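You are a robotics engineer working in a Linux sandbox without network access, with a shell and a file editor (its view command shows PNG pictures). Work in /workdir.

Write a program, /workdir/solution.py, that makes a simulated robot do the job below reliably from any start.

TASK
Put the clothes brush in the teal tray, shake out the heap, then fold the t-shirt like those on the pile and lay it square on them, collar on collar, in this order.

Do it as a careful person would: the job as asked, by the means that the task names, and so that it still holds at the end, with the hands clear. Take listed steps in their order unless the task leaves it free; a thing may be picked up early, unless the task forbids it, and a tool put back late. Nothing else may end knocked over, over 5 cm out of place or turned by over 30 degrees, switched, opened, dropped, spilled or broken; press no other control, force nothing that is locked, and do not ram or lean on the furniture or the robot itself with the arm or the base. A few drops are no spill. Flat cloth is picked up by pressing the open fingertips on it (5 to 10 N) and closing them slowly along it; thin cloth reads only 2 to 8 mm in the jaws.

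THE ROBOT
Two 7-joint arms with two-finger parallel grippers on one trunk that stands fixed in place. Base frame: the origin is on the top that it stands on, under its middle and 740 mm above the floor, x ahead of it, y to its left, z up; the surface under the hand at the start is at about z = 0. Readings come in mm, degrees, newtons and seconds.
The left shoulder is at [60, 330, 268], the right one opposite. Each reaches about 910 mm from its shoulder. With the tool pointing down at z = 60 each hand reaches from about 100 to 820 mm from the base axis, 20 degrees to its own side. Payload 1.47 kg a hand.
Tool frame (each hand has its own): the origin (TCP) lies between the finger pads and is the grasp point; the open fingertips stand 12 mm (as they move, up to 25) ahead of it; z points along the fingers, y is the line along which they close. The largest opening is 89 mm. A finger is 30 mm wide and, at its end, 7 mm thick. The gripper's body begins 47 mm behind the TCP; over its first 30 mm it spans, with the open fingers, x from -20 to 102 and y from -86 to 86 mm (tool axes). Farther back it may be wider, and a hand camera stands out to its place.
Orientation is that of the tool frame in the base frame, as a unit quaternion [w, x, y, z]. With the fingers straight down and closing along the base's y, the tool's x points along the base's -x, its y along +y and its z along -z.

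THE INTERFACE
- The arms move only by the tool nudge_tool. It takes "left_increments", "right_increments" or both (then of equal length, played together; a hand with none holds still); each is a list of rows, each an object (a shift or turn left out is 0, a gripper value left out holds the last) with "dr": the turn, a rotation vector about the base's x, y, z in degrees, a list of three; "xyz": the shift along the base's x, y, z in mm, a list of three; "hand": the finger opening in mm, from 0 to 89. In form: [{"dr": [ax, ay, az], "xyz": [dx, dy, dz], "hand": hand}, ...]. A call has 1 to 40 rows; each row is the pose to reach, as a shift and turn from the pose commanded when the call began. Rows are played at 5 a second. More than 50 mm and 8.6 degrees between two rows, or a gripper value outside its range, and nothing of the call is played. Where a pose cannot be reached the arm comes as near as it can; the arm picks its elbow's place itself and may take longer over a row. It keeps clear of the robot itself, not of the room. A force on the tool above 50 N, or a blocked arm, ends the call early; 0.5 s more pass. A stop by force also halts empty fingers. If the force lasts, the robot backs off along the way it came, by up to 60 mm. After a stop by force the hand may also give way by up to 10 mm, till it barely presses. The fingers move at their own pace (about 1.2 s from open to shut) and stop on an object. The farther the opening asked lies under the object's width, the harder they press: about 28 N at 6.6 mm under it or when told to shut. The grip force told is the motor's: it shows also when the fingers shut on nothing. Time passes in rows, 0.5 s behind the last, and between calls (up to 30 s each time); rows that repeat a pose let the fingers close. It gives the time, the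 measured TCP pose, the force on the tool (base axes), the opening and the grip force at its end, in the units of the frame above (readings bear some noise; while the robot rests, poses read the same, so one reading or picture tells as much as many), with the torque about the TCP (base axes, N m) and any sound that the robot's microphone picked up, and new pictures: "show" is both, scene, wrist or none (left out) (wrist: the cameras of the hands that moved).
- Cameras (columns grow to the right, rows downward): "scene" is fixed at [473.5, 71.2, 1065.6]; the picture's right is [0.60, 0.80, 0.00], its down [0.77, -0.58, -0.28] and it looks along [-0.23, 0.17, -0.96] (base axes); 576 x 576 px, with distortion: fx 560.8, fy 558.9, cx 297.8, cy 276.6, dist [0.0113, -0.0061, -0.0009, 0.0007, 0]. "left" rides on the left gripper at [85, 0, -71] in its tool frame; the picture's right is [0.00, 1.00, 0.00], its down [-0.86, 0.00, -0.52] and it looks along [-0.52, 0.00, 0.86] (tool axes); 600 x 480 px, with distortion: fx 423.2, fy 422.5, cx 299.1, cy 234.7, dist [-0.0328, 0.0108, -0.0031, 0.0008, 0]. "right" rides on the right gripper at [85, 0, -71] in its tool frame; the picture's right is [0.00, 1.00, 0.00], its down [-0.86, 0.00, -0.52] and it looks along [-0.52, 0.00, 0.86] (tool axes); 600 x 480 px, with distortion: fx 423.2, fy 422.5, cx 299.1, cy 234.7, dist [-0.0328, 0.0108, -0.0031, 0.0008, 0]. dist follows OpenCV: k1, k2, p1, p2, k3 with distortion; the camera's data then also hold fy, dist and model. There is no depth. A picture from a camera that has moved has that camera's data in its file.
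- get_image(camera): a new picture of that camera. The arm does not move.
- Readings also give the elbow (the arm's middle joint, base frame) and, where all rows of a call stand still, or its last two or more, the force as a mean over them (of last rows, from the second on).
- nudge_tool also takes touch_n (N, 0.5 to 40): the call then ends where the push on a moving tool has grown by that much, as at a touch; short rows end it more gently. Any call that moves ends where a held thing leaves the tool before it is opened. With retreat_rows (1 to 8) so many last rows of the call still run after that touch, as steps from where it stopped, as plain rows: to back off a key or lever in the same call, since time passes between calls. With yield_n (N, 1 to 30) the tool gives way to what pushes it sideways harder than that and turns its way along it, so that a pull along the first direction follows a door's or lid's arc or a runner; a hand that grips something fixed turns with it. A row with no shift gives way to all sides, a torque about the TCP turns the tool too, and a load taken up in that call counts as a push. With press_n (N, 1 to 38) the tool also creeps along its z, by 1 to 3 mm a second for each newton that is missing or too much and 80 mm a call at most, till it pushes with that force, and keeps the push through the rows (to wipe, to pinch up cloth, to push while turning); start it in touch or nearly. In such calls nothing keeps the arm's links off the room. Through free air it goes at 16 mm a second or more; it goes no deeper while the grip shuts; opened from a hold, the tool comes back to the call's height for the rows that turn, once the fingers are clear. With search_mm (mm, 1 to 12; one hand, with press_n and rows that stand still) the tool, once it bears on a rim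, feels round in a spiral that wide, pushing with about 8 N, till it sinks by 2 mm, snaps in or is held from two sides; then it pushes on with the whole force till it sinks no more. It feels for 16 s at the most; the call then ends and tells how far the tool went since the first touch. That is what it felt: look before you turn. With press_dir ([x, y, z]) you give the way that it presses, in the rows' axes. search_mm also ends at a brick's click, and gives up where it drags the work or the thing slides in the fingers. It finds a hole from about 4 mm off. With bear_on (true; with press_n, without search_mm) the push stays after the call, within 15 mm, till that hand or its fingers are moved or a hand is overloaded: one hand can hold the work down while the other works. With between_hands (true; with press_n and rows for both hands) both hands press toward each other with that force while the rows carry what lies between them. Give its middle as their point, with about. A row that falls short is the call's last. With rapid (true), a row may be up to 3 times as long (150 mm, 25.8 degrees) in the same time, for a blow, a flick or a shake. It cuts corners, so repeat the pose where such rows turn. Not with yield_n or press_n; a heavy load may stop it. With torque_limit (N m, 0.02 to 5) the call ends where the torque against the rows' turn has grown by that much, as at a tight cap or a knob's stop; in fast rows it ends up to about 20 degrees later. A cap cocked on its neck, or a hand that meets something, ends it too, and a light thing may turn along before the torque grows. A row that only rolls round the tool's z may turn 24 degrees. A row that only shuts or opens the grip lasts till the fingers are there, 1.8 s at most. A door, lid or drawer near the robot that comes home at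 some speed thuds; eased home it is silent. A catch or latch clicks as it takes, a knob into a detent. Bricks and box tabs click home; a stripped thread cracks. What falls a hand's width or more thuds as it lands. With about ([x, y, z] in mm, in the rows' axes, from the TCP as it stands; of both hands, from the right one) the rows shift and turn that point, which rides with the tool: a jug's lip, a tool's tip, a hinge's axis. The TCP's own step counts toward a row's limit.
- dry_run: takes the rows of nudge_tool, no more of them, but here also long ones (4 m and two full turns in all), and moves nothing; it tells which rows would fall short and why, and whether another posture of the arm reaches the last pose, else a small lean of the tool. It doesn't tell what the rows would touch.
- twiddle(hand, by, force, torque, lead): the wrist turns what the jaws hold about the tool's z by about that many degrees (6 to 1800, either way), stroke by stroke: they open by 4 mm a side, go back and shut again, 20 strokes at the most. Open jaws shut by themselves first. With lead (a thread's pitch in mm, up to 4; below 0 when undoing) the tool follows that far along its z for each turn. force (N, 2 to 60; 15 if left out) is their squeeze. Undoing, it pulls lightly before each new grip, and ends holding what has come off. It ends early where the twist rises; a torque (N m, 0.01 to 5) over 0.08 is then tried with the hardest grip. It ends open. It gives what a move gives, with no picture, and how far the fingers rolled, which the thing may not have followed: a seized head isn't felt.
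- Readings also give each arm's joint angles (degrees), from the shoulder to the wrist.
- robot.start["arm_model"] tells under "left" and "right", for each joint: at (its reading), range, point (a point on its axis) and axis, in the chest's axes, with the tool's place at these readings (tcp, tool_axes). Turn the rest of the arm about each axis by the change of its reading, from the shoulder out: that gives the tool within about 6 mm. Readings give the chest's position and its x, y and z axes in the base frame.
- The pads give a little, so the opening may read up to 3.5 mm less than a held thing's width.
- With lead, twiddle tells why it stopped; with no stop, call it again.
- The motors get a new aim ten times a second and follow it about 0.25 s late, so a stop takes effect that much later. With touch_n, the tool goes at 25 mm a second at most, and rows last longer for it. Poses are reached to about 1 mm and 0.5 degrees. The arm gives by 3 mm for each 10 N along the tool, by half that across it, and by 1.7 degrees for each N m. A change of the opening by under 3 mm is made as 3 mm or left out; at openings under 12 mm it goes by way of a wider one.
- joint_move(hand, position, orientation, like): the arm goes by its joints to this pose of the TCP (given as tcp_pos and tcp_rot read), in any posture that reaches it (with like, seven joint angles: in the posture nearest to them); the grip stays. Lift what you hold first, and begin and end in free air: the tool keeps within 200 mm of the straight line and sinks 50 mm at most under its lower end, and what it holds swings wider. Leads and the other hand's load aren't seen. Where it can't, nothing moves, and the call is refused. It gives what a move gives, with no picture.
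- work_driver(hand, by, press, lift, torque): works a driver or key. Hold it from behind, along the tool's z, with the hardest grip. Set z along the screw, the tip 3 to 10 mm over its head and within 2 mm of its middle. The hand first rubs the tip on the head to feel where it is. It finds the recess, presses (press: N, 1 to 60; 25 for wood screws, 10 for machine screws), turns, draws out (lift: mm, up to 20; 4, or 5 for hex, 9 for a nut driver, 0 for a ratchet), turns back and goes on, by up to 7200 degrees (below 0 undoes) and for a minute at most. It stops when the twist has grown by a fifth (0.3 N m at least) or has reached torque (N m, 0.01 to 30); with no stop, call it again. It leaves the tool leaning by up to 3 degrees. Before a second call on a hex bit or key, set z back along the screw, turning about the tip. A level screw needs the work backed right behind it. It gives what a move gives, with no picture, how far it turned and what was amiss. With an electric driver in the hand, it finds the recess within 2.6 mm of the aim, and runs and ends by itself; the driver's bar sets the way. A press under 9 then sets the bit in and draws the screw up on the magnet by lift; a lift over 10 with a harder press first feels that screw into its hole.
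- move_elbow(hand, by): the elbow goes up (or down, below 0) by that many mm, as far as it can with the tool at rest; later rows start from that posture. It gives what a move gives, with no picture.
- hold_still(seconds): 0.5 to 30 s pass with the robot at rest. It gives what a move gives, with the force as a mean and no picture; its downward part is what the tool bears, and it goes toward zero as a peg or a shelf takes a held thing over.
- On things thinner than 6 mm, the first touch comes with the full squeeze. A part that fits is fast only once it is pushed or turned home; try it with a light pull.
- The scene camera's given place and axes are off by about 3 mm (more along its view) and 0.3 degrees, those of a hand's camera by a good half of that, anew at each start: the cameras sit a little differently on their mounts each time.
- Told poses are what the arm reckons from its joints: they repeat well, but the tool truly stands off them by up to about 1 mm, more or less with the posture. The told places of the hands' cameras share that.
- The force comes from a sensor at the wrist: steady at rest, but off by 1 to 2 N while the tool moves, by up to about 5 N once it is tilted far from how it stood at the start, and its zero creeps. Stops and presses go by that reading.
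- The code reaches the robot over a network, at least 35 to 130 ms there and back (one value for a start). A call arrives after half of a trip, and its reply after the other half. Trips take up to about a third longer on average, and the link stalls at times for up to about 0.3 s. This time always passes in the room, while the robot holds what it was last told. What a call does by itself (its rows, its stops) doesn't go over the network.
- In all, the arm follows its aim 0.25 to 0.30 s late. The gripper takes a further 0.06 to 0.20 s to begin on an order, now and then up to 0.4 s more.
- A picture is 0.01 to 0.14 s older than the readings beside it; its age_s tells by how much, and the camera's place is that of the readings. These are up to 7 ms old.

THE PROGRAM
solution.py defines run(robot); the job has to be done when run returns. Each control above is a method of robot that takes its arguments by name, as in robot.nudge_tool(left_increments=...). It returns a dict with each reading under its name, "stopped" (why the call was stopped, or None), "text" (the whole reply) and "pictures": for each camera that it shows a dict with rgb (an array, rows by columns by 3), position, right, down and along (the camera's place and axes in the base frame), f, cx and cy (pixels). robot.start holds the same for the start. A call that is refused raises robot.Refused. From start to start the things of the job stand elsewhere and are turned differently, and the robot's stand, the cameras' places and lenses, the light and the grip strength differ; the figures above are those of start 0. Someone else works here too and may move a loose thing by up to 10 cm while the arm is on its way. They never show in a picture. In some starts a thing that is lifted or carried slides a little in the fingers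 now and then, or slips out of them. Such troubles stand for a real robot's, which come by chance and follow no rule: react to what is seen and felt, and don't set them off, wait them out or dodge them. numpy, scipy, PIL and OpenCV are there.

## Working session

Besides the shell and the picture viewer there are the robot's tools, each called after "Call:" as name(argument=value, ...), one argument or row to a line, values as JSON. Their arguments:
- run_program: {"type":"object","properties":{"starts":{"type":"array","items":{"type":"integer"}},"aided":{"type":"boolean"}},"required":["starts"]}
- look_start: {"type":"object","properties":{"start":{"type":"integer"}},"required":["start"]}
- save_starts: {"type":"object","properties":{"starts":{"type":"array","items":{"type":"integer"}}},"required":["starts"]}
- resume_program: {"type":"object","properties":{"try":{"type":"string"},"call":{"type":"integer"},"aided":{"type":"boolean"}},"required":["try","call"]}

Start 0 reads:
t: 0.0
left_tcp_pos: [364.6, 547.1, 337.1]
left_tcp_rot: [0.0, 0.0, 1.0, 0.0]
left_force: [0.0, 0.0, 0.0]
left_torque: [0.0, 0.0, 0.0]
left_opening: 88.7
left_gripper_force: 0.0
left_joint angles: [-55.2, -21.3, 16.1, 119.2, 5.8, 81.3, 139.0]
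left_elbow: [38.1, 273.1, 559.1]
right_tcp_pos: [389.2, 44.0, 315.8]
right_tcp_rot: [0.0, 0.0, 1.0, 0.0]
right_force: [0.0, 0.0, 0.0]
right_torque: [0.0, 0.0, 0.0]
right_opening: 88.7
right_gripper_force: 0.1
right_joint angles: [44.7, 3.7, 4.1, 98.2, -0.3, 78.1, -131.1]
right_elbow: [108.2, -276.9, 556.9]
chest position: [0.1, 0.2, 267.8]
chest axes: [[1.0, 0.0, 0.0], [0.0, 1.0, 0.0], [0.0, 0.0, 1.0]]
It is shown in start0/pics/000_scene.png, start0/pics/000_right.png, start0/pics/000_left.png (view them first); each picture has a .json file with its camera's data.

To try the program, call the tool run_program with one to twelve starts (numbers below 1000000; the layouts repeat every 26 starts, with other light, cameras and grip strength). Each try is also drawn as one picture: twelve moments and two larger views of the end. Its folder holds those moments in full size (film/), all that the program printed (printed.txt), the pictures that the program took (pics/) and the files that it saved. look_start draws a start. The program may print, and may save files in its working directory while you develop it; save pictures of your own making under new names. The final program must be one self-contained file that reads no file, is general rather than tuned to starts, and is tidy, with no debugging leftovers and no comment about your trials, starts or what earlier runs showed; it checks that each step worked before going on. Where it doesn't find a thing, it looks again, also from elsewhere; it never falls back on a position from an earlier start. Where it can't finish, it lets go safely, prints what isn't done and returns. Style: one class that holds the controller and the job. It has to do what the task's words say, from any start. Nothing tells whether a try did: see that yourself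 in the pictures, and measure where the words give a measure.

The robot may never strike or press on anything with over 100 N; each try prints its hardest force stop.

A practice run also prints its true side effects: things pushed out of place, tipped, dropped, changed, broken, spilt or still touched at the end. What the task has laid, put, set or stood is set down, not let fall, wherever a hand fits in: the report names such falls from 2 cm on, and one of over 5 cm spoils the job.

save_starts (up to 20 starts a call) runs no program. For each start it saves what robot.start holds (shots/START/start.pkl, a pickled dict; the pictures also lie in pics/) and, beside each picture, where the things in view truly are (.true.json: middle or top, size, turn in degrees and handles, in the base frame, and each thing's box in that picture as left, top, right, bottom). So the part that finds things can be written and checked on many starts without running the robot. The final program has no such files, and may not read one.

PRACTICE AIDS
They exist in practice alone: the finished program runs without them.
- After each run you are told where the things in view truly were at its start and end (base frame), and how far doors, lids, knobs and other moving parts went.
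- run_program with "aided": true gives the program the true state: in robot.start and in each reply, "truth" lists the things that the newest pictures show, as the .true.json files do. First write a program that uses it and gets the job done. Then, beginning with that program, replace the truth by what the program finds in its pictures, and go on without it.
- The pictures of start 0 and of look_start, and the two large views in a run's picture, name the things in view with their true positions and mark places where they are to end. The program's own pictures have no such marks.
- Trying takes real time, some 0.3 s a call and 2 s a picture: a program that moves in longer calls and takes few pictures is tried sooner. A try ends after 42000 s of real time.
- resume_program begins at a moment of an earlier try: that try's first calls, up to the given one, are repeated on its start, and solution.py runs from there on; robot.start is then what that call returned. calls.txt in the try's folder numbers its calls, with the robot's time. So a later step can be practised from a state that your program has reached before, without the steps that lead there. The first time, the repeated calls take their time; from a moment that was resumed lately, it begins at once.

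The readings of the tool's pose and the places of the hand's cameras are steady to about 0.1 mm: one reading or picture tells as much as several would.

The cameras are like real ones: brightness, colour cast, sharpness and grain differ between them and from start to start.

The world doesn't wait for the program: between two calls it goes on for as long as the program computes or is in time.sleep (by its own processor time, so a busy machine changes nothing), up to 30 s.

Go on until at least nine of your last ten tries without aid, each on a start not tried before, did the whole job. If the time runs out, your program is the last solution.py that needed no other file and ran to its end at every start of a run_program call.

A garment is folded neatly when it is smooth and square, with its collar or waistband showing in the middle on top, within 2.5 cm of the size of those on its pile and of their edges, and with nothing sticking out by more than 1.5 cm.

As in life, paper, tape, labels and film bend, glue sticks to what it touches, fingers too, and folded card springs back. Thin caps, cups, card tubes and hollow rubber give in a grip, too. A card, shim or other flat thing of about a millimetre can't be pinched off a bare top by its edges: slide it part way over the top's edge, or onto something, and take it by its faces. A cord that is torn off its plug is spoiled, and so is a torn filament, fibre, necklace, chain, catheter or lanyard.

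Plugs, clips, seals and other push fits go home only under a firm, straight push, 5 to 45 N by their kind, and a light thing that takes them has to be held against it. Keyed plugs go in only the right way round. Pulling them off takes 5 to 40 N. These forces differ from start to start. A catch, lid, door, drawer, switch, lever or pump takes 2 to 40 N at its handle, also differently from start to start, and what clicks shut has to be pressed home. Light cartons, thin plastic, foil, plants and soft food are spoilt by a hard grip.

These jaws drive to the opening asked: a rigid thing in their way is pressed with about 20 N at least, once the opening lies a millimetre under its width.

```bash
cd /workdir; ls -laR . | head -50; cat start0/pics/*.json; nproc; free -g; python3 -c "import cv2, scipy, numpy; print(cv2.__version__, scipy.__version__, numpy.__version__)"; pip list 2>/dev/null
```

```text
.:
total 16
drwxr-xr-x  4 agent agent 4096 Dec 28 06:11 .
drwxr-xr-x 22 root  root  4096 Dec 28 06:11 ..
drwxr-xr-x  2 agent agent 4096 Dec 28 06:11 pics
drwxr-xr-x  3 agent agent 4096 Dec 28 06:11 start0

./pics:
total 8
drwxr-xr-x 2 agent agent 4096 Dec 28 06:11 .
drwxr-xr-x 4 agent agent 4096 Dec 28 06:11 ..

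./start0:
total 12
drwxr-xr-x 3 agent agent 4096 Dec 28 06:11 .
drwxr-xr-x 4 agent agent 4096 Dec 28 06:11 ..
drwxr-xr-x 2 agent agent 4096 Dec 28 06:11 pics

./start0/pics:
total 1168
drwxr-xr-x 2 agent agent   4096 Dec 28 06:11 .
drwxr-xr-x 3 agent agent   4096 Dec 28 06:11 ..
-rw-r--r-- 1 agent agent    270 Jan  1  1970 000_left.json
-rw-r--r-- 1 agent agent 301918 Jan  1  1970 000_left.png
-rw-r--r-- 1 agent agent    270 Jan  1  1970 000_right.json
-rw-r--r-- 1 agent agent 364044 Jan  1  1970 000_right.png
-rw-r--r-- 1 agent agent    272 Jan  1  1970 000_scene.json
-rw-r--r-- 1 agent agent 506718 Jan  1  1970 000_scene.png
{"position": [280.3, 546.4, 407.5], "right": [-0.001, 1.0, -0.001], "down": [0.8551, 0.0013, 0.5185], "along": [0.5185, -0.0003, -0.8551], "f": 423.2, "cx": 299.1, "cy": 234.7, "fy": 422.5, "dist": [-0.0328, 0.0108, -0.0031, 0.0008, 0], "model": "radial", "age_s": 0.03}{"position": [303.5, 44.1, 387.4], "right": [-0.0004, 1.0, -0.0018], "down": [0.855, 0.0013, 0.5188], "along": [0.5188, -0.0013, -0.855], "f": 423.2, "cx": 299.1, "cy": 234.7, "fy": 422.5, "dist": [-0.0328, 0.0108, -0.0031, 0.0008, 0], "model": "radial", "age_s": 0.022}{"position": [473.5, 71.2, 1065.6], "right": [0.6018, 0.7986, 0.0], "down": [0.766, -0.5773, -0.2827], "along": [-0.2258, 0.1702, -0.9592], "f": 560.8, "cx": 297.8, "cy": 276.6, "fy": 558.9, "dist": [0.0113, -0.0061, -0.0009, 0.0007, 0], "model": "radial", "age_s": 0.028}2
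               total        used        free      shared  buff/cache   available
Mem:               3           0           3           0           0           3
Swap:              0           0           0
4.12.0 1.16.1 2.3.5
```

View /workdir/start0/pics/000_scene.png

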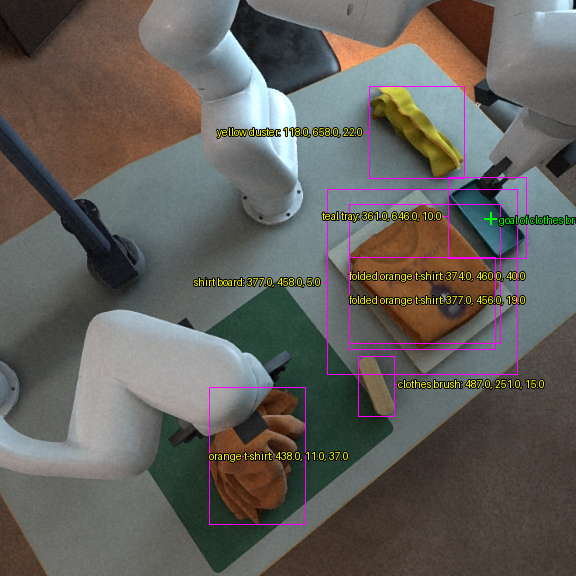

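View /workdir/start0/pics/000_right.png

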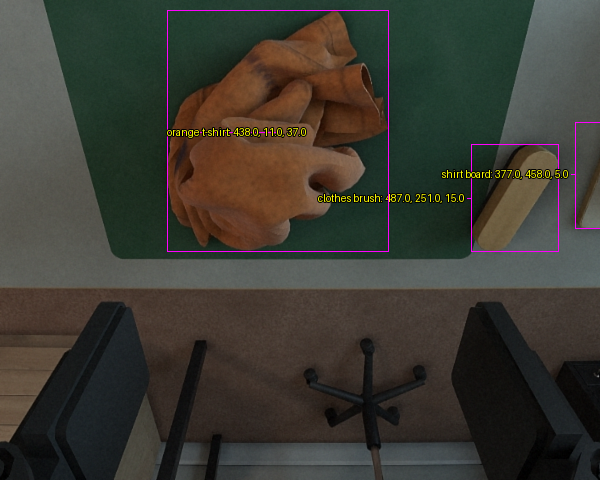

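View /workdir/start0/pics/000_left.png

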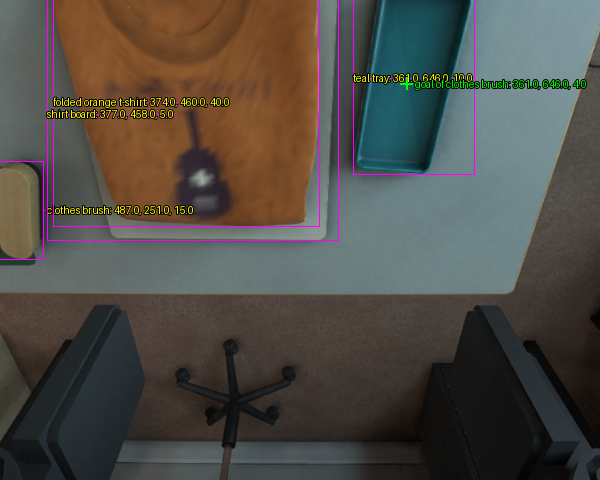

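Call:
save_starts(
  starts=[0,1,2,3,4,5,6,7,8,9,10,11,12],
)

```text
shots/0: start.pkl, pics/000_scene.true.json, pics/000_right.true.json, pics/000_left.true.json
shots/1: start.pkl, pics/000_scene.true.json, pics/000_right.true.json, pics/000_left.true.json
shots/2: start.pkl, pics/000_scene.true.json, pics/000_right.true.json, pics/000_left.true.json
shots/3: start.pkl, pics/000_scene.true.json, pics/000_right.true.json, pics/000_left.true.json
shots/4: start.pkl, pics/000_scene.true.json, pics/000_right.true.json, pics/000_left.true.json
shots/5: start.pkl, pics/000_scene.true.json, pics/000_right.true.json, pics/000_left.true.json
shots/6: start.pkl, pics/000_scene.true.json, pics/000_right.true.json, pics/000_left.true.json
shots/7: start.pkl, pics/000_scene.true.json, pics/000_right.true.json, pics/000_left.true.json
shots/8: start.pkl, pics/000_scene.true.json, pics/000_right.true.json, pics/000_left.true.json
shots/9: start.pkl, pics/000_scene.true.json, pics/000_right.true.json, pics/000_left.true.json
shots/10: start.pkl, pics/000_scene.true.json, pics/000_right.true.json, pics/000_left.true.json
shots/11: start.pkl, pics/000_scene.true.json, pics/000_right.true.json, pics/000_left.true.json
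shots/12: start.pkl, pics/000_scene.true.json, pics/000_right.true.json, pics/000_left.true.json
```

```bash
cd /workdir; ls -R shots/0; cat shots/0/pics/000_scene.true.json; echo; python3 -c "
import pickle
d=pickle.load(open('shots/0/start.pkl','rb'))
for k,v in d.items():
    if k=='pictures':
        for c,p in v.items(): print(c,{a:(b if a!='rgb' else b.shape) for a,b in p.items()})
    else: print(k,v)
"
```

```text
shots/0:
pics
start.pkl

shots/0/pics:
000_left.json
000_left.png
000_left.true.json
000_right.json
000_right.png
000_right.true.json
000_scene.json
000_scene.png
000_scene.true.json
{"time_s": 0.0, "things": [{"name": "clothes brush", "centre": [487.0, 251.0, 15.0], "size": [34.0, 110.0, 30.0], "yaw": 73.0, "tilt": 0, "foot_top_z": [0.0, 30.0], "box": [358, 356, 394, 416]}, {"name": "teal tray", "top": [361.0, 646.0, 4.0], "size": [68.0, 152.0], "yaw": 85.0}, {"name": "orange t-shirt", "centre": [438.0, 11.0, 37.0], "corners": [[419.0, 124.0, 9.0], [324.0, 72.0, 2.0], [462.0, -84.0, 7.0], [546.0, -58.0, 11.0]], "top_z": 132.0, "own_corners": [[521.0, 2.0, 2.0], [430.0, -15.0, 2.0], [420.0, 113.0, 1.0], [495.0, -63.0, 1.0]], "lies_open": 0.17, "neck": [342.0, 75.0, 2.0], "box": [209, 387, 305, 524]}, {"name": "folded orange t-shirt", "centre": [374.0, 460.0, 40.0], "size": [215.0, 244.0, 21.0], "yaw": 91.0, "tilt": 0, "foot_top_z": [30.0, 50.0], "box": [349, 204, 500, 343]}, {"name": "folded orange t-shirt", "centre": [377.0, 456.0, 19.0], "size": [215.0, 244.0, 21.0], "yaw": 88.0, "tilt": 0, "foot_top_z": [7.0, 31.0], "box": [349, 257, 495, 349]}, {"name": "shirt board", "centre": [377.0, 458.0, 5.0], "size": [240.0, 300.0, 9.0], "yaw": 90.0, "tilt": 0, "foot_top_z": [0.0, 9.0], "box": [327, 189, 517, 374]}, {"name": "teal tray", "centre": [361.0, 646.0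, 10.0], "size": [75.0, 160.0, 20.0], "yaw": 85.0, "tilt": 0, "foot_top_z": [0.0, 20.0], "box": [448, 177, 526, 258]}, {"name": "yellow duster", "centre": [118.0, 658.0, 22.0], "corners": [[240.0, 691.0, 22.0], [4.0, 677.0, 4.0], [-4.0, 639.0, 21.0], [232.0, 625.0, 0.0]], "top_z": 62.0, "own_corners": [[-4.0, 639.0, 21.0], [58.0, 664.0, 0.0], [226.0, 642.0, 2.0], [251.0, 664.0, 25.0]], "lies_open": 0.2, "box": [369, 86, 464, 178]}]}
stopped None
text t: 0.0
left_tcp_pos: [364.6, 547.1, 337.1]
left_tcp_rot: [0.0, 0.0, 1.0, 0.0]
left_force: [0.0, 0.0, 0.0]
left_torque: [0.0, 0.0, 0.0]
left_opening: 88.7
left_gripper_force: 0.0
left_joint angles: [-55.2, -21.3, 16.1, 119.2, 5.8, 81.3, 139.0]
left_elbow: [38.1, 273.1, 559.1]
right_tcp_pos: [389.2, 44.0, 315.8]
right_tcp_rot: [0.0, 0.0, 1.0, 0.0]
right_force: [0.0, 0.0, 0.0]
right_torque: [0.0, 0.0, 0.0]
right_opening: 88.7
right_gripper_force: 0.1
right_joint angles: [44.7, 3.7, 4.1, 98.2, -0.3, 78.1, -131.1]
right_elbow: [108.2, -276.9, 556.9]
chest position: [0.1, 0.2, 267.8]
chest axes: [[1.0, 0.0, 0.0], [0.0, 1.0, 0.0], [0.0, 0.0, 1.0]]
t 0.0
left_tcp_pos [364.6, 547.1, 337.1]
left_tcp_rot [0.0, 0.0, 1.0, 0.0]
left_force [0.0, 0.0, 0.0]
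left_torque [0.0, 0.0, 0.0]
left_opening 88.7
left_gripper_force 0.0
left_joint angles [-55.2, -21.3, 16.1, 119.2, 5.8, 81.3, 139.0]
left_elbow [38.1, 273.1, 559.1]
right_tcp_pos [389.2, 44.0, 315.8]
right_tcp_rot [0.0, 0.0, 1.0, 0.0]
right_force [0.0, 0.0, 0.0]
right_torque [0.0, 0.0, 0.0]
right_opening 88.7
right_gripper_force 0.1
right_joint angles [44.7, 3.7, 4.1, 98.2, -0.3, 78.1, -131.1]
right_elbow [108.2, -276.9, 556.9]
chest position [0.1, 0.2, 267.8]
chest axes [[1.0, 0.0, 0.0], [0.0, 1.0, 0.0], [0.0, 0.0, 1.0]]
scene {'position': array([ 473.5,   71.2, 1065.6]), 'right': array([0.6018, 0.7986, 0.    ]), 'down': array([ 0.766 , -0.5773, -0.2827]), 'along': array([-0.2258,  0.1702, -0.9592]), 'f': 560.8, 'cx': 297.8, 'cy': 276.6, 'fy': 558.9, 'dist': array([ 0.0113, -0.0061, -0.0009,  0.0007,  0.    ]), 'model': 'radial', 'age_s': 0.028, 'rgb': (576, 576, 3)}
right {'position': array([303.5,  44.1, 387.4]), 'right': array([-4.0e-04,  1.0e+00, -1.8e-03]), 'down': array([0.855 , 0.0013, 0.5188]), 'along': array([ 0.5188, -0.0013, -0.855 ]), 'f': 423.2, 'cx': 299.1, 'cy': 234.7, 'fy': 422.5, 'dist': array([-0.0328,  0.0108, -0.0031,  0.0008,  0.    ]), 'model': 'radial', 'age_s': 0.022, 'rgb': (480, 600, 3)}
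left {'position': array([280.3, 546.4, 407.5]), 'right': array([-0.001,  1.   , -0.001]), 'down': array([0.8551, 0.0013, 0.5185]), 'along': array([ 5.185e-01, -3.000e-04, -8.551e-01]), 'f': 423.2, 'cx': 299.1, 'cy': 234.7, 'fy': 422.5, 'dist': array([-0.0328,  0.0108, -0.0031,  0.0008,  0.    ]), 'model': 'radial', 'age_s': 0.03, 'rgb': (480, 600, 3)}
arm_model {'left': {'at': [-55.22, -21.26, 16.09, 119.2, 5.81, 81.35, 138.98], 'range': [[-175.0, 175.0], [-116.0, 118.0], [-175.0, 175.0], [-3.0, 181.0], [-175.0, 175.0], [-95.0, 178.0], [-175.0, 175.0]], 'point': [[60.0, 330.0, 0.0], [60.0, 330.0, 0.0], [-0.6, 242.7, 273.1], [38.2, 273.0, 291.4], [307.4, 497.1, 316.1], [307.4, 497.1, 316.1], [364.7, 547.1, 219.1]], 'axis': [[0.0, 0.0, -1.0], [-0.8214, 0.5704, 0.0], [0.2068, 0.2978, -0.9319], [-0.6419, 0.7602, 0.1005], [-0.7454, -0.6494, 0.1505], [-0.6568, 0.7541, 0.0005], [0.0003, -0.0003, 1.0]], 'slides': [False, False, False, False, False, False, False], 'tcp': [364.6, 547.1, 69.3], 'tool_axes': [[-1.0, -0.0007, 0.0003], [-0.0007, 1.0, 0.0003], [-0.0003, 0.0003, -1.0]]}, 'right': {'at': [44.71, 3.66, 4.1, 98.24, -0.29, 78.13, -131.13], 'range': [[-175.0, 175.0], [-116.0, 118.0], [-175.0, 175.0], [-3.0, 181.0], [-175.0, 175.0], [-95.0, 178.0], [-175.0, 175.0]], 'point': [[60.0, -330.0, 0.0], [60.0, -330.0, 0.0], [73.3, -316.9, 292.4], [107.8, -277.4, 289.1], [339.1, -13.2, 294.4], [339.1, -13.2, 294.4], [389.1, 44.0, 197.3]], 'axis': [[0.0, 0.0, 1.0], [-0.7036, 0.7106, 0.0], [0.0453, 0.0449, 0.998], [-0.7524, 0.6586, 0.0046], [0.6438, 0.7369, -0.2061], [-0.7531, 0.6579, -0.0004], [0.0, -0.0005, -1.0]], 'slides': [False, False, False, False, False, False, False], 'tcp': [389.1, 43.9, 47.5], 'tool_axes': [[-1.0, 0.0002, 0.0], [0.0002, 1.0, -0.0005], [0.0, -0.0005, -1.0]]}}
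```

Call:
save_starts(
  starts=[13,14,15,16,17,18,19,20,21,22,23,24,25],
)

```text
shots/13: start.pkl, pics/000_scene.true.json, pics/000_right.true.json, pics/000_left.true.json
shots/14: start.pkl, pics/000_scene.true.json, pics/000_right.true.json, pics/000_left.true.json
shots/15: start.pkl, pics/000_scene.true.json, pics/000_right.true.json, pics/000_left.true.json
shots/16: start.pkl, pics/000_scene.true.json, pics/000_right.true.json, pics/000_left.true.json
shots/17: start.pkl, pics/000_scene.true.json, pics/000_right.true.json, pics/000_left.true.json
shots/18: start.pkl, pics/000_scene.true.json, pics/000_right.true.json, pics/000_left.true.json
shots/19: start.pkl, pics/000_scene.true.json, pics/000_right.true.json, pics/000_left.true.json
shots/20: start.pkl, pics/000_scene.true.json, pics/000_right.true.json, pics/000_left.true.json
shots/21: start.pkl, pics/000_scene.true.json, pics/000_right.true.json, pics/000_left.true.json
shots/22: start.pkl, pics/000_scene.true.json, pics/000_right.true.json, pics/000_left.true.json
shots/23: start.pkl, pics/000_scene.true.json, pics/000_right.true.json, pics/000_left.true.json
shots/24: start.pkl, pics/000_scene.true.json, pics/000_right.true.json, pics/000_left.true.json
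shots/25: start.pkl, pics/000_scene.true.json, pics/000_right.true.json, pics/000_left.true.json
```

```bash
cd /workdir; mkdir -p tmp; cat > tools.py <<'E'
import cv2, numpy as np, glob, json, pickle
def montage(ims, cols, out, size=None, labels=None):
    r=[]
    for i,im in enumerate(ims):
        if isinstance(im,str): im=cv2.imread(im)
        if size: im=cv2.resize(im,size,interpolation=cv2.INTER_AREA)
        im=im.copy()
        if im.ndim==2: im=cv2.cvtColor(im,cv2.COLOR_GRAY2BGR)
        if labels: cv2.putText(im,str(labels[i]),(4,18),0,0.6,(0,255,255),2)
        r.append(im)
    h=max(i.shape[0] for i in r); w=max(i.shape[1] for i in r)
    rows=(len(r)+cols-1)//cols
    M=np.zeros((rows*h,cols*w,3),np.uint8)
    for i,im in enumerate(r):
        M[i//cols*h:i//cols*h+im.shape[0], i%cols*w:i%cols*w+im.shape[1]]=im
    cv2.imwrite(out,M)
E
python3 -c "
from tools import *
for k in range(3):
    s=list(range(9*k,min(26,9*k+9)))
    montage([f'shots/{i}/pics/000_scene.png' for i in s],3,f'tmp/m{k}.png',labels=s)
for i in range(26):
    d=pickle.load(open(f'shots/{i}/start.pkl','rb'))
    print(i, d['pictures']['scene']['position'], d['pictures']['scene']['along'],d['pictures']['scene']['f'], d['left_tcp_pos'],d['right_tcp_pos'], d['chest position'])
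    seen=set()
    for c in ['scene','left','right']:
      for t in json.load(open(f'shots/{i}/pics/000_{c}.true.json'))['things']:
        key=(t['name'],str(t.get('centre')))
        if key in seen or 'centre' not in t: continue
        seen.add(key)
        print('    ',t['name'],t.get('centre'),t.get('size',''),t.get('yaw',''),t.get('top_z',''),t.get('lies_open',''))
"
```

```text
0 [ 473.5   71.2 1065.6] [-0.2258  0.1702 -0.9592] 560.8 [364.6, 547.1, 337.1] [389.2, 44.0, 315.8] [0.1, 0.2, 267.8]
     clothes brush [487.0, 251.0, 15.0] [34.0, 110.0, 30.0] 73.0  
     orange t-shirt [438.0, 11.0, 37.0]   132.0 0.17
     folded orange t-shirt [374.0, 460.0, 40.0] [215.0, 244.0, 21.0] 91.0  
     folded orange t-shirt [377.0, 456.0, 19.0] [215.0, 244.0, 21.0] 88.0  
     shirt board [377.0, 458.0, 5.0] [240.0, 300.0, 9.0] 90.0  
     teal tray [361.0, 646.0, 10.0] [75.0, 160.0, 20.0] 85.0  
     yellow duster [118.0, 658.0, 22.0]   62.0 0.2
1 [ 648.7  243.9 1060.5] [-0.3027  0.0292 -0.9526] 500.9 [418.0, 485.7, 318.2] [386.2, 64.2, 333.8] [-0.2, 0.0, 267.9]
     clothes brush [443.0, 247.0, 15.0] [34.0, 110.0, 30.0] 84.0  
     orange t-shirt [438.0, 11.0, 37.0]   132.0 0.17
     folded orange t-shirt [425.0, 436.0, 40.0] [215.0, 244.0, 21.0] 94.0  
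     folded orange t-shirt [424.0, 430.0, 19.0] [215.0, 244.0, 21.0] 92.0  
     shirt board [427.0, 435.0, 5.0] [240.0, 300.0, 9.0] 93.0  
     teal tray [388.0, 643.0, 10.0] [75.0, 160.0, 20.0] 72.0  
2 [ 468.5  527.  1427. ] [-0.0455 -0.2007 -0.9786] 677.9 [355.5, 533.4, 361.7] [384.8, 75.3, 345.8] [-0.2, -0.1, 268.1]
     clothes brush [510.0, 261.0, 15.0] [34.0, 110.0, 30.0] 85.0  
     orange t-shirt [441.0, 43.0, 38.0]   113.0 0.16
     folded orange t-shirt [392.0, 434.0, 40.0] [215.0, 244.0, 21.0] 91.0  
     folded orange t-shirt [395.0, 430.0, 19.0] [215.0, 244.0, 21.0] 89.0  
     shirt board [395.0, 433.0, 5.0] [240.0, 300.0, 9.0] 90.0  
     teal tray [432.0, 641.0, 10.0] [75.0, 160.0, 20.0] 110.0  
     yellow duster [118.0, 658.0, 22.0]   62.0 0.2
3 [ 659.   707.5 1349.1] [-0.2524 -0.3045 -0.9185] 696.4 [433.3, 447.7, 306.8] [461.8, 30.4, 338.7] [0.1, 0.0, 268.0]
     clothes brush [479.0, 255.0, 15.0] [34.0, 110.0, 30.0] 69.0  
     orange t-shirt [432.0, 29.0, 37.0]   132.0 0.17
     folded orange t-shirt [348.0, 448.0, 40.0] [215.0, 244.0, 21.0] 97.0  
     folded orange t-shirt [347.0, 440.0, 19.0] [215.0, 244.0, 21.0] 94.0  
     shirt board [350.0, 447.0, 5.0] [240.0, 300.0, 9.0] 96.0  
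     teal tray [428.0, 647.0, 10.0] [75.0, 160.0, 20.0] 85.0  
4 [ 262.1  400.  1445.7] [ 0.0599 -0.1154 -0.9915] 800.8 [396.7, 512.3, 303.0] [462.8, 15.0, 342.1] [-0.1, -0.1, 268.0]
     clothes brush [459.0, 255.0, 15.0] [34.0, 110.0, 30.0] 103.0  
     orange t-shirt [438.0, 11.0, 37.0]   132.0 0.17
     folded orange t-shirt [437.0, 444.0, 40.0] [215.0, 244.0, 21.0] 94.0  
     folded orange t-shirt [436.0, 438.0, 19.0] [215.0, 244.0, 21.0] 92.0  
     shirt board [439.0, 443.0, 5.0] [240.0, 300.0, 9.0] 93.0  
     teal tray [418.0, 639.0, 10.0] [75.0, 160.0, 20.0] 91.0  
     yellow duster [118.0, 658.0, 22.0]   62.0 0.2
5 [ 230.4  421.5 1088.6] [ 0.128  -0.1856 -0.9743] 625.6 [311.4, 455.8, 377.5] [462.3, 22.7, 337.2] [-0.0, -0.1, 268.2]
     clothes brush [532.0, 249.0, 15.0] [34.0, 110.0, 30.0] 85.0  
     orange t-shirt [432.0, 29.0, 37.0]   132.0 0.17
     folded orange t-shirt [400.0, 431.0, 40.0] [215.0, 244.0, 21.0] 90.0  
     folded orange t-shirt [403.0, 428.0, 19.0] [215.0, 244.0, 21.0] 88.0  
     shirt board [403.0, 430.0, 5.0] [240.0, 300.0, 9.0] 89.0  
     teal tray [407.0, 647.0, 10.0] [75.0, 160.0, 20.0] 61.0  
6 [ 380.9  458.7 1422. ] [-0.0621 -0.1576 -0.9856] 695.7 [400.9, 507.9, 340.9] [386.9, 59.8, 323.9] [0.0, 0.1, 267.9]
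     clothes brush [532.0, 262.0, 15.0] [34.0, 110.0, 30.0] 82.0  
     orange t-shirt [432.0, 29.0, 37.0]   132.0 0.17
     folded orange t-shirt [378.0, 445.0, 40.0] [215.0, 244.0, 21.0] 98.0  
     folded orange t-shirt [378.0, 436.0, 19.0] [215.0, 244.0, 21.0] 95.0  
     shirt board [381.0, 444.0, 5.0] [240.0, 300.0, 9.0] 97.0  
     teal tray [363.0, 636.0, 10.0] [75.0, 160.0, 20.0] 91.0  
7 [ 523.5  536.5 1436.8] [-0.1507 -0.1944 -0.9693] 677.2 [373.5, 498.9, 350.5] [461.7, 29.5, 320.6] [-0.1, 0.1, 268.0]
     clothes brush [484.0, 288.0, 15.0] [34.0, 110.0, 30.0] 88.0  
     orange t-shirt [429.0, -3.0, 38.0]   113.0 0.16
     folded orange t-shirt [345.0, 461.0, 40.0] [215.0, 244.0, 21.0] 89.0  
     folded orange t-shirt [348.0, 459.0, 19.0] [215.0, 244.0, 21.0] 87.0  
     shirt board [348.0, 460.0, 5.0] [240.0, 300.0, 9.0] 88.0  
     teal tray [449.0, 650.0, 10.0] [75.0, 160.0, 20.0] 88.0  
     yellow duster [118.0, 658.0, 22.0]   62.0 0.2
8 [ 484.3  541.9 1073.1] [-0.0857 -0.2883 -0.9537] 481.3 [365.7, 526.5, 378.0] [498.0, 21.5, 273.2] [-0.0, -0.0, 268.1]
     clothes brush [470.0, 274.0, 15.0] [34.0, 110.0, 30.0] 89.0  
     orange t-shirt [432.0, 29.0, 37.0]   132.0 0.17
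     folded orange t-shirt [396.0, 442.0, 40.0] [215.0, 244.0, 21.0] 97.0  
     folded orange t-shirt [395.0, 434.0, 19.0] [215.0, 244.0, 21.0] 94.0  
     shirt board [398.0, 442.0, 5.0] [240.0, 300.0, 9.0] 96.0  
     teal tray [456.0, 645.0, 10.0] [75.0, 160.0, 20.0] 82.0  
9 [ 631.8  523.6 1062.3] [-0.3521 -0.1669 -0.921 ] 505.1 [200.7, 704.7, 357.9] [390.8, 28.3, 325.4] [-0.2, -0.3, 268.0]
     clothes brush [504.0, 257.0, 15.0] [34.0, 110.0, 30.0] 64.0  
     orange t-shirt [429.0, -3.0, 38.0]   113.0 0.16
     yellow duster [118.0, 658.0, 22.0]   62.0 0.2
     teal tray [421.0, 638.0, 10.0] [75.0, 160.0, 20.0] 88.0  
     folded orange t-shirt [372.0, 447.0, 40.0] [215.0, 244.0, 21.0] 94.0  
10 [ 589.6  417.1 1415.4] [-0.2261 -0.1202 -0.9667] 800.8 [381.6, 433.4, 315.6] [388.5, 46.1, 278.9] [0.0, 0.1, 268.1]
     clothes brush [463.0, 252.0, 15.0] [34.0, 110.0, 30.0] 84.0  
     orange t-shirt [429.0, -3.0, 38.0]   113.0 0.16
     folded orange t-shirt [390.0, 442.0, 40.0] [215.0, 244.0, 21.0] 87.0  
     folded orange t-shirt [393.0, 441.0, 19.0] [215.0, 244.0, 21.0] 85.0  
     shirt board [392.0, 440.0, 5.0] [240.0, 300.0, 9.0] 86.0  
     teal tray [355.0, 632.0, 10.0] [75.0, 160.0, 20.0] 89.0  
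11 [ 342.5  643.  1397.5] [ 0.0176 -0.2851 -0.9583] 733.2 [383.9, 471.4, 325.9] [389.7, 37.9, 327.2] [0.2, -0.0, 267.9]
     clothes brush [462.0, 255.0, 15.0] [34.0, 110.0, 30.0] 120.0  
     orange t-shirt [441.0, 43.0, 38.0]   113.0 0.16
     folded orange t-shirt [411.0, 459.0, 40.0] [215.0, 244.0, 21.0] 93.0  
     folded orange t-shirt [413.0, 455.0, 19.0] [215.0, 244.0, 21.0] 90.0  
     shirt board [414.0, 458.0, 5.0] [240.0, 300.0, 9.0] 91.0  
     teal tray [435.0, 645.0, 10.0] [75.0, 160.0, 20.0] 90.0  
     yellow duster [118.0, 658.0, 22.0]   62.0 0.2
12 [ -32.1  339.5 1374.1] [ 0.3194 -0.0725 -0.9448] 662.1 [403.7, 497.7, 328.1] [462.9, 4.4, 355.8] [0.1, -0.0, 268.0]
     clothes brush [515.0, 268.0, 15.0] [34.0, 110.0, 30.0] 86.0  
     orange t-shirt [438.0, 11.0, 37.0]   132.0 0.17
     folded orange t-shirt [398.0, 441.0, 40.0] [215.0, 244.0, 21.0] 85.0  
     folded orange t-shirt [400.0, 442.0, 19.0] [215.0, 244.0, 21.0] 83.0  
     shirt board [400.0, 439.0, 5.0] [240.0, 300.0, 9.0] 84.0  
     teal tray [423.0, 642.0, 10.0] [75.0, 160.0, 20.0] 91.0  
     yellow duster [118.0, 658.0, 22.0]   62.0 0.2
13 [ 381.8  356.9 1087.8] [-0.0537 -0.0873 -0.9947] 491.5 [358.2, 395.0, 373.9] [386.2, 65.7, 335.6] [-0.1, 0.0, 267.9]
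     clothes brush [536.0, 264.0, 15.0] [34.0, 110.0, 30.0] 69.0  
     orange t-shirt [441.0, 43.0, 38.0]   113.0 0.16
     folded orange t-shirt [371.0, 456.0, 40.0] [215.0, 244.0, 21.0] 96.0  
     folded orange t-shirt [370.0, 449.0, 19.0] [215.0, 244.0, 21.0] 94.0  
     shirt board [373.0, 456.0, 5.0] [240.0, 300.0, 9.0] 95.0  
14 [ 406.2  355.2 1104.4] [-0.1041 -0.0821 -0.9912] 619.2 [186.3, 710.1, 354.8] [461.1, 37.5, 272.3] [-0.0, 0.0, 268.0]
     clothes brush [463.0, 263.0, 15.0] [34.0, 110.0, 30.0] 73.0  
     orange t-shirt [441.0, 43.0, 38.0]   113.0 0.16
     yellow duster [118.0, 658.0, 22.0]   62.0 0.2
     teal tray [401.0, 636.0, 10.0] [75.0, 160.0, 20.0] 93.0  
15 [ 542.8  -36.3 1033.8] [-0.2551  0.2869 -0.9234] 566.7 [384.1, 441.2, 344.1] [390.0, 34.3, 350.8] [0.1, 0.0, 268.1]
     clothes brush [541.0, 263.0, 15.0] [34.0, 110.0, 30.0] 91.0  
     orange t-shirt [438.0, 11.0, 37.0]   132.0 0.17
     folded orange t-shirt [364.0, 436.0, 40.0] [215.0, 244.0, 21.0] 90.0  
     folded orange t-shirt [367.0, 434.0, 19.0] [215.0, 244.0, 21.0] 87.0  
     shirt board [367.0, 435.0, 5.0] [240.0, 300.0, 9.0] 88.0  
     teal tray [433.0, 628.0, 10.0] [75.0, 160.0, 20.0] 78.0  
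16 [ 4.3820e+02 -7.0000e-01  1.0479e+03] [-0.157   0.3026 -0.9401] 698.1 [394.6, 515.5, 270.0] [386.5, 64.4, 319.5] [0.0, -0.0, 267.9]
     clothes brush [463.0, 247.0, 15.0] [34.0, 110.0, 30.0] 83.0  
     orange t-shirt [441.0, 43.0, 38.0]   113.0 0.16
     folded orange t-shirt [428.0, 441.0, 40.0] [215.0, 244.0, 21.0] 98.0  
     folded orange t-shirt [428.0, 432.0, 19.0] [215.0, 244.0, 21.0] 96.0  
     shirt board [431.0, 441.0, 5.0] [240.0, 300.0, 9.0] 97.0  
     teal tray [432.0, 650.0, 10.0] [75.0, 160.0, 20.0] 83.0  
     yellow duster [118.0, 658.0, 22.0]   62.0 0.2
17 [ 331.5   62.  1085.6] [ 0.0411  0.1967 -0.9796] 476.3 [384.7, 537.8, 342.3] [528.0, 11.5, 271.7] [-0.0, 0.0, 268.1]
     clothes brush [453.0, 259.0, 15.0] [34.0, 110.0, 30.0] 88.0  
     orange t-shirt [438.0, 11.0, 37.0]   132.0 0.17
     folded orange t-shirt [377.0, 453.0, 40.0] [215.0, 244.0, 21.0] 91.0  
     folded orange t-shirt [379.0, 450.0, 19.0] [215.0, 244.0, 21.0] 88.0  
     shirt board [379.0, 452.0, 5.0] [240.0, 300.0, 9.0] 89.0  
     teal tray [489.0, 636.0, 10.0] [75.0, 160.0, 20.0] 90.0  
     yellow duster [118.0, 658.0, 22.0]   62.0 0.2
18 [ 599.6  128.5 1049.6] [-0.3104  0.1301 -0.9417] 481.3 [327.4, 471.9, 376.7] [316.1, 53.4, 372.7] [0.0, -0.0, 268.0]
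     clothes brush [513.0, 250.0, 15.0] [34.0, 110.0, 30.0] 88.0  
     orange t-shirt [432.0, 29.0, 37.0]   132.0 0.17
     folded orange t-shirt [388.0, 442.0, 40.0] [215.0, 244.0, 21.0] 87.0  
     folded orange t-shirt [391.0, 442.0, 19.0] [215.0, 244.0, 21.0] 84.0  
     shirt board [391.0, 441.0, 5.0] [240.0, 300.0, 9.0] 86.0  
     teal tray [407.0, 638.0, 10.0] [75.0, 160.0, 20.0] 94.0  
19 [ 425.3   57.6 1069.3] [-0.143   0.2234 -0.9642] 623.9 [389.9, 527.5, 299.2] [387.2, 57.8, 333.7] [-0.1, 0.2, 267.9]
     clothes brush [479.0, 265.0, 15.0] [34.0, 110.0, 30.0] 116.0  
     orange t-shirt [432.0, 29.0, 37.0]   132.0 0.17
     folded orange t-shirt [345.0, 454.0, 40.0] [215.0, 244.0, 21.0] 91.0  
     folded orange t-shirt [348.0, 450.0, 19.0] [215.0, 244.0, 21.0] 89.0  
     shirt board [348.0, 453.0, 5.0] [240.0, 300.0, 9.0] 90.0  
     teal tray [429.0, 645.0, 10.0] [75.0, 160.0, 20.0] 89.0  
     yellow duster [118.0, 658.0, 22.0]   62.0 0.2
20 [ 474.5  623.8 1064.9] [-0.1263 -0.3401 -0.9319] 467.7 [376.1, 518.7, 334.0] [462.3, 20.2, 349.8] [0.0, -0.2, 268.1]
     clothes brush [439.0, 250.0, 15.0] [34.0, 110.0, 30.0] 82.0  
     orange t-shirt [429.0, -3.0, 38.0]   113.0 0.16
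     folded orange t-shirt [352.0, 444.0, 40.0] [215.0, 244.0, 21.0] 96.0  
     folded orange t-shirt [351.0, 437.0, 19.0] [215.0, 244.0, 21.0] 93.0  
     shirt board [354.0, 444.0, 5.0] [240.0, 300.0, 9.0] 95.0  
     teal tray [480.0, 647.0, 10.0] [75.0, 160.0, 20.0] 79.0  
     yellow duster [118.0, 658.0, 22.0]   62.0 0.2
21 [ 555.1  539.1 1048.6] [-0.2257 -0.2712 -0.9357] 511.2 [415.8, 432.5, 372.2] [388.6, 48.0, 338.3] [0.1, 0.1, 268.0]
     clothes brush [473.0, 273.0, 15.0] [34.0, 110.0, 30.0] 102.0  
     orange t-shirt [438.0, 11.0, 37.0]   132.0 0.17
     folded orange t-shirt [417.0, 452.0, 40.0] [215.0, 244.0, 21.0] 96.0  
     folded orange t-shirt [416.0, 444.0, 19.0] [215.0, 244.0, 21.0] 94.0  
     shirt board [419.0, 451.0, 5.0] [240.0, 300.0, 9.0] 95.0  
     teal tray [417.0, 642.0, 10.0] [75.0, 160.0, 20.0] 94.0  
22 [  91.9  523.  1398. ] [ 0.2019 -0.22   -0.9544] 800.8 [389.6, 532.5, 291.1] [462.4, 18.4, 343.8] [0.1, 0.1, 268.0]
     clothes brush [477.0, 256.0, 15.0] [34.0, 110.0, 30.0] 80.0  
     orange t-shirt [438.0, 11.0, 37.0]   132.0 0.17
     folded orange t-shirt [367.0, 445.0, 40.0] [215.0, 244.0, 21.0] 95.0  
     folded orange t-shirt [366.0, 438.0, 19.0] [215.0, 244.0, 21.0] 93.0  
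     shirt board [370.0, 444.0, 5.0] [240.0, 300.0, 9.0] 94.0  
     teal tray [399.0, 638.0, 10.0] [75.0, 160.0, 20.0] 94.0  
     yellow duster [118.0, 658.0, 22.0]   62.0 0.2
23 [ 419.4  557.9 1044.6] [-0.1302 -0.2969 -0.946 ] 492.6 [422.9, 481.6, 295.0] [316.8, 48.1, 375.3] [-0.0, -0.0, 268.0]
     clothes brush [499.0, 260.0, 15.0] [34.0, 110.0, 30.0] 92.0  
     orange t-shirt [432.0, 29.0, 37.0]   132.0 0.17
     folded orange t-shirt [418.0, 450.0, 40.0] [215.0, 244.0, 21.0] 90.0  
     folded orange t-shirt [421.0, 448.0, 19.0] [215.0, 244.0, 21.0] 87.0  
     shirt board [420.0, 449.0, 5.0] [240.0, 300.0, 9.0] 88.0  
     teal tray [362.0, 637.0, 10.0] [75.0, 160.0, 20.0] 94.0  
     yellow duster [118.0, 658.0, 22.0]   62.0 0.2
24 [ 502.8  149.6 1094.2] [-0.1675  0.0682 -0.9835] 449.7 [392.3, 457.2, 326.7] [386.8, 63.7, 315.6] [-0.1, -0.1, 268.1]
     clothes brush [433.0, 247.0, 15.0] [34.0, 110.0, 30.0] 115.0  
     orange t-shirt [429.0, -3.0, 38.0]   113.0 0.16
     folded orange t-shirt [385.0, 445.0, 40.0] [215.0, 244.0, 21.0] 87.0  
     folded orange t-shirt [388.0, 444.0, 19.0] [215.0, 244.0, 21.0] 84.0  
     shirt board [387.0, 443.0, 5.0] [240.0, 300.0, 9.0] 85.0  
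     teal tray [434.0, 631.0, 10.0] [75.0, 160.0, 20.0] 91.0  
25 [ 546.1  495.2 1064.9] [-0.2459 -0.2191 -0.9442] 540.1 [387.0, 404.3, 294.0] [389.3, 43.0, 321.4] [0.1, 0.1, 267.9]
     clothes brush [461.0, 262.0, 15.0] [34.0, 110.0, 30.0] 86.0  
     orange t-shirt [429.0, -3.0, 38.0]   113.0 0.16
     folded orange t-shirt [402.0, 434.0, 40.0] [215.0, 244.0, 21.0] 89.0  
     folded orange t-shirt [404.0, 431.0, 19.0] [215.0, 244.0, 21.0] 87.0  
     shirt board [404.0, 433.0, 5.0] [240.0, 300.0, 9.0] 88.0  
     teal tray [407.0, 635.0, 10.0] [75.0, 160.0, 20.0] 97.0  
```

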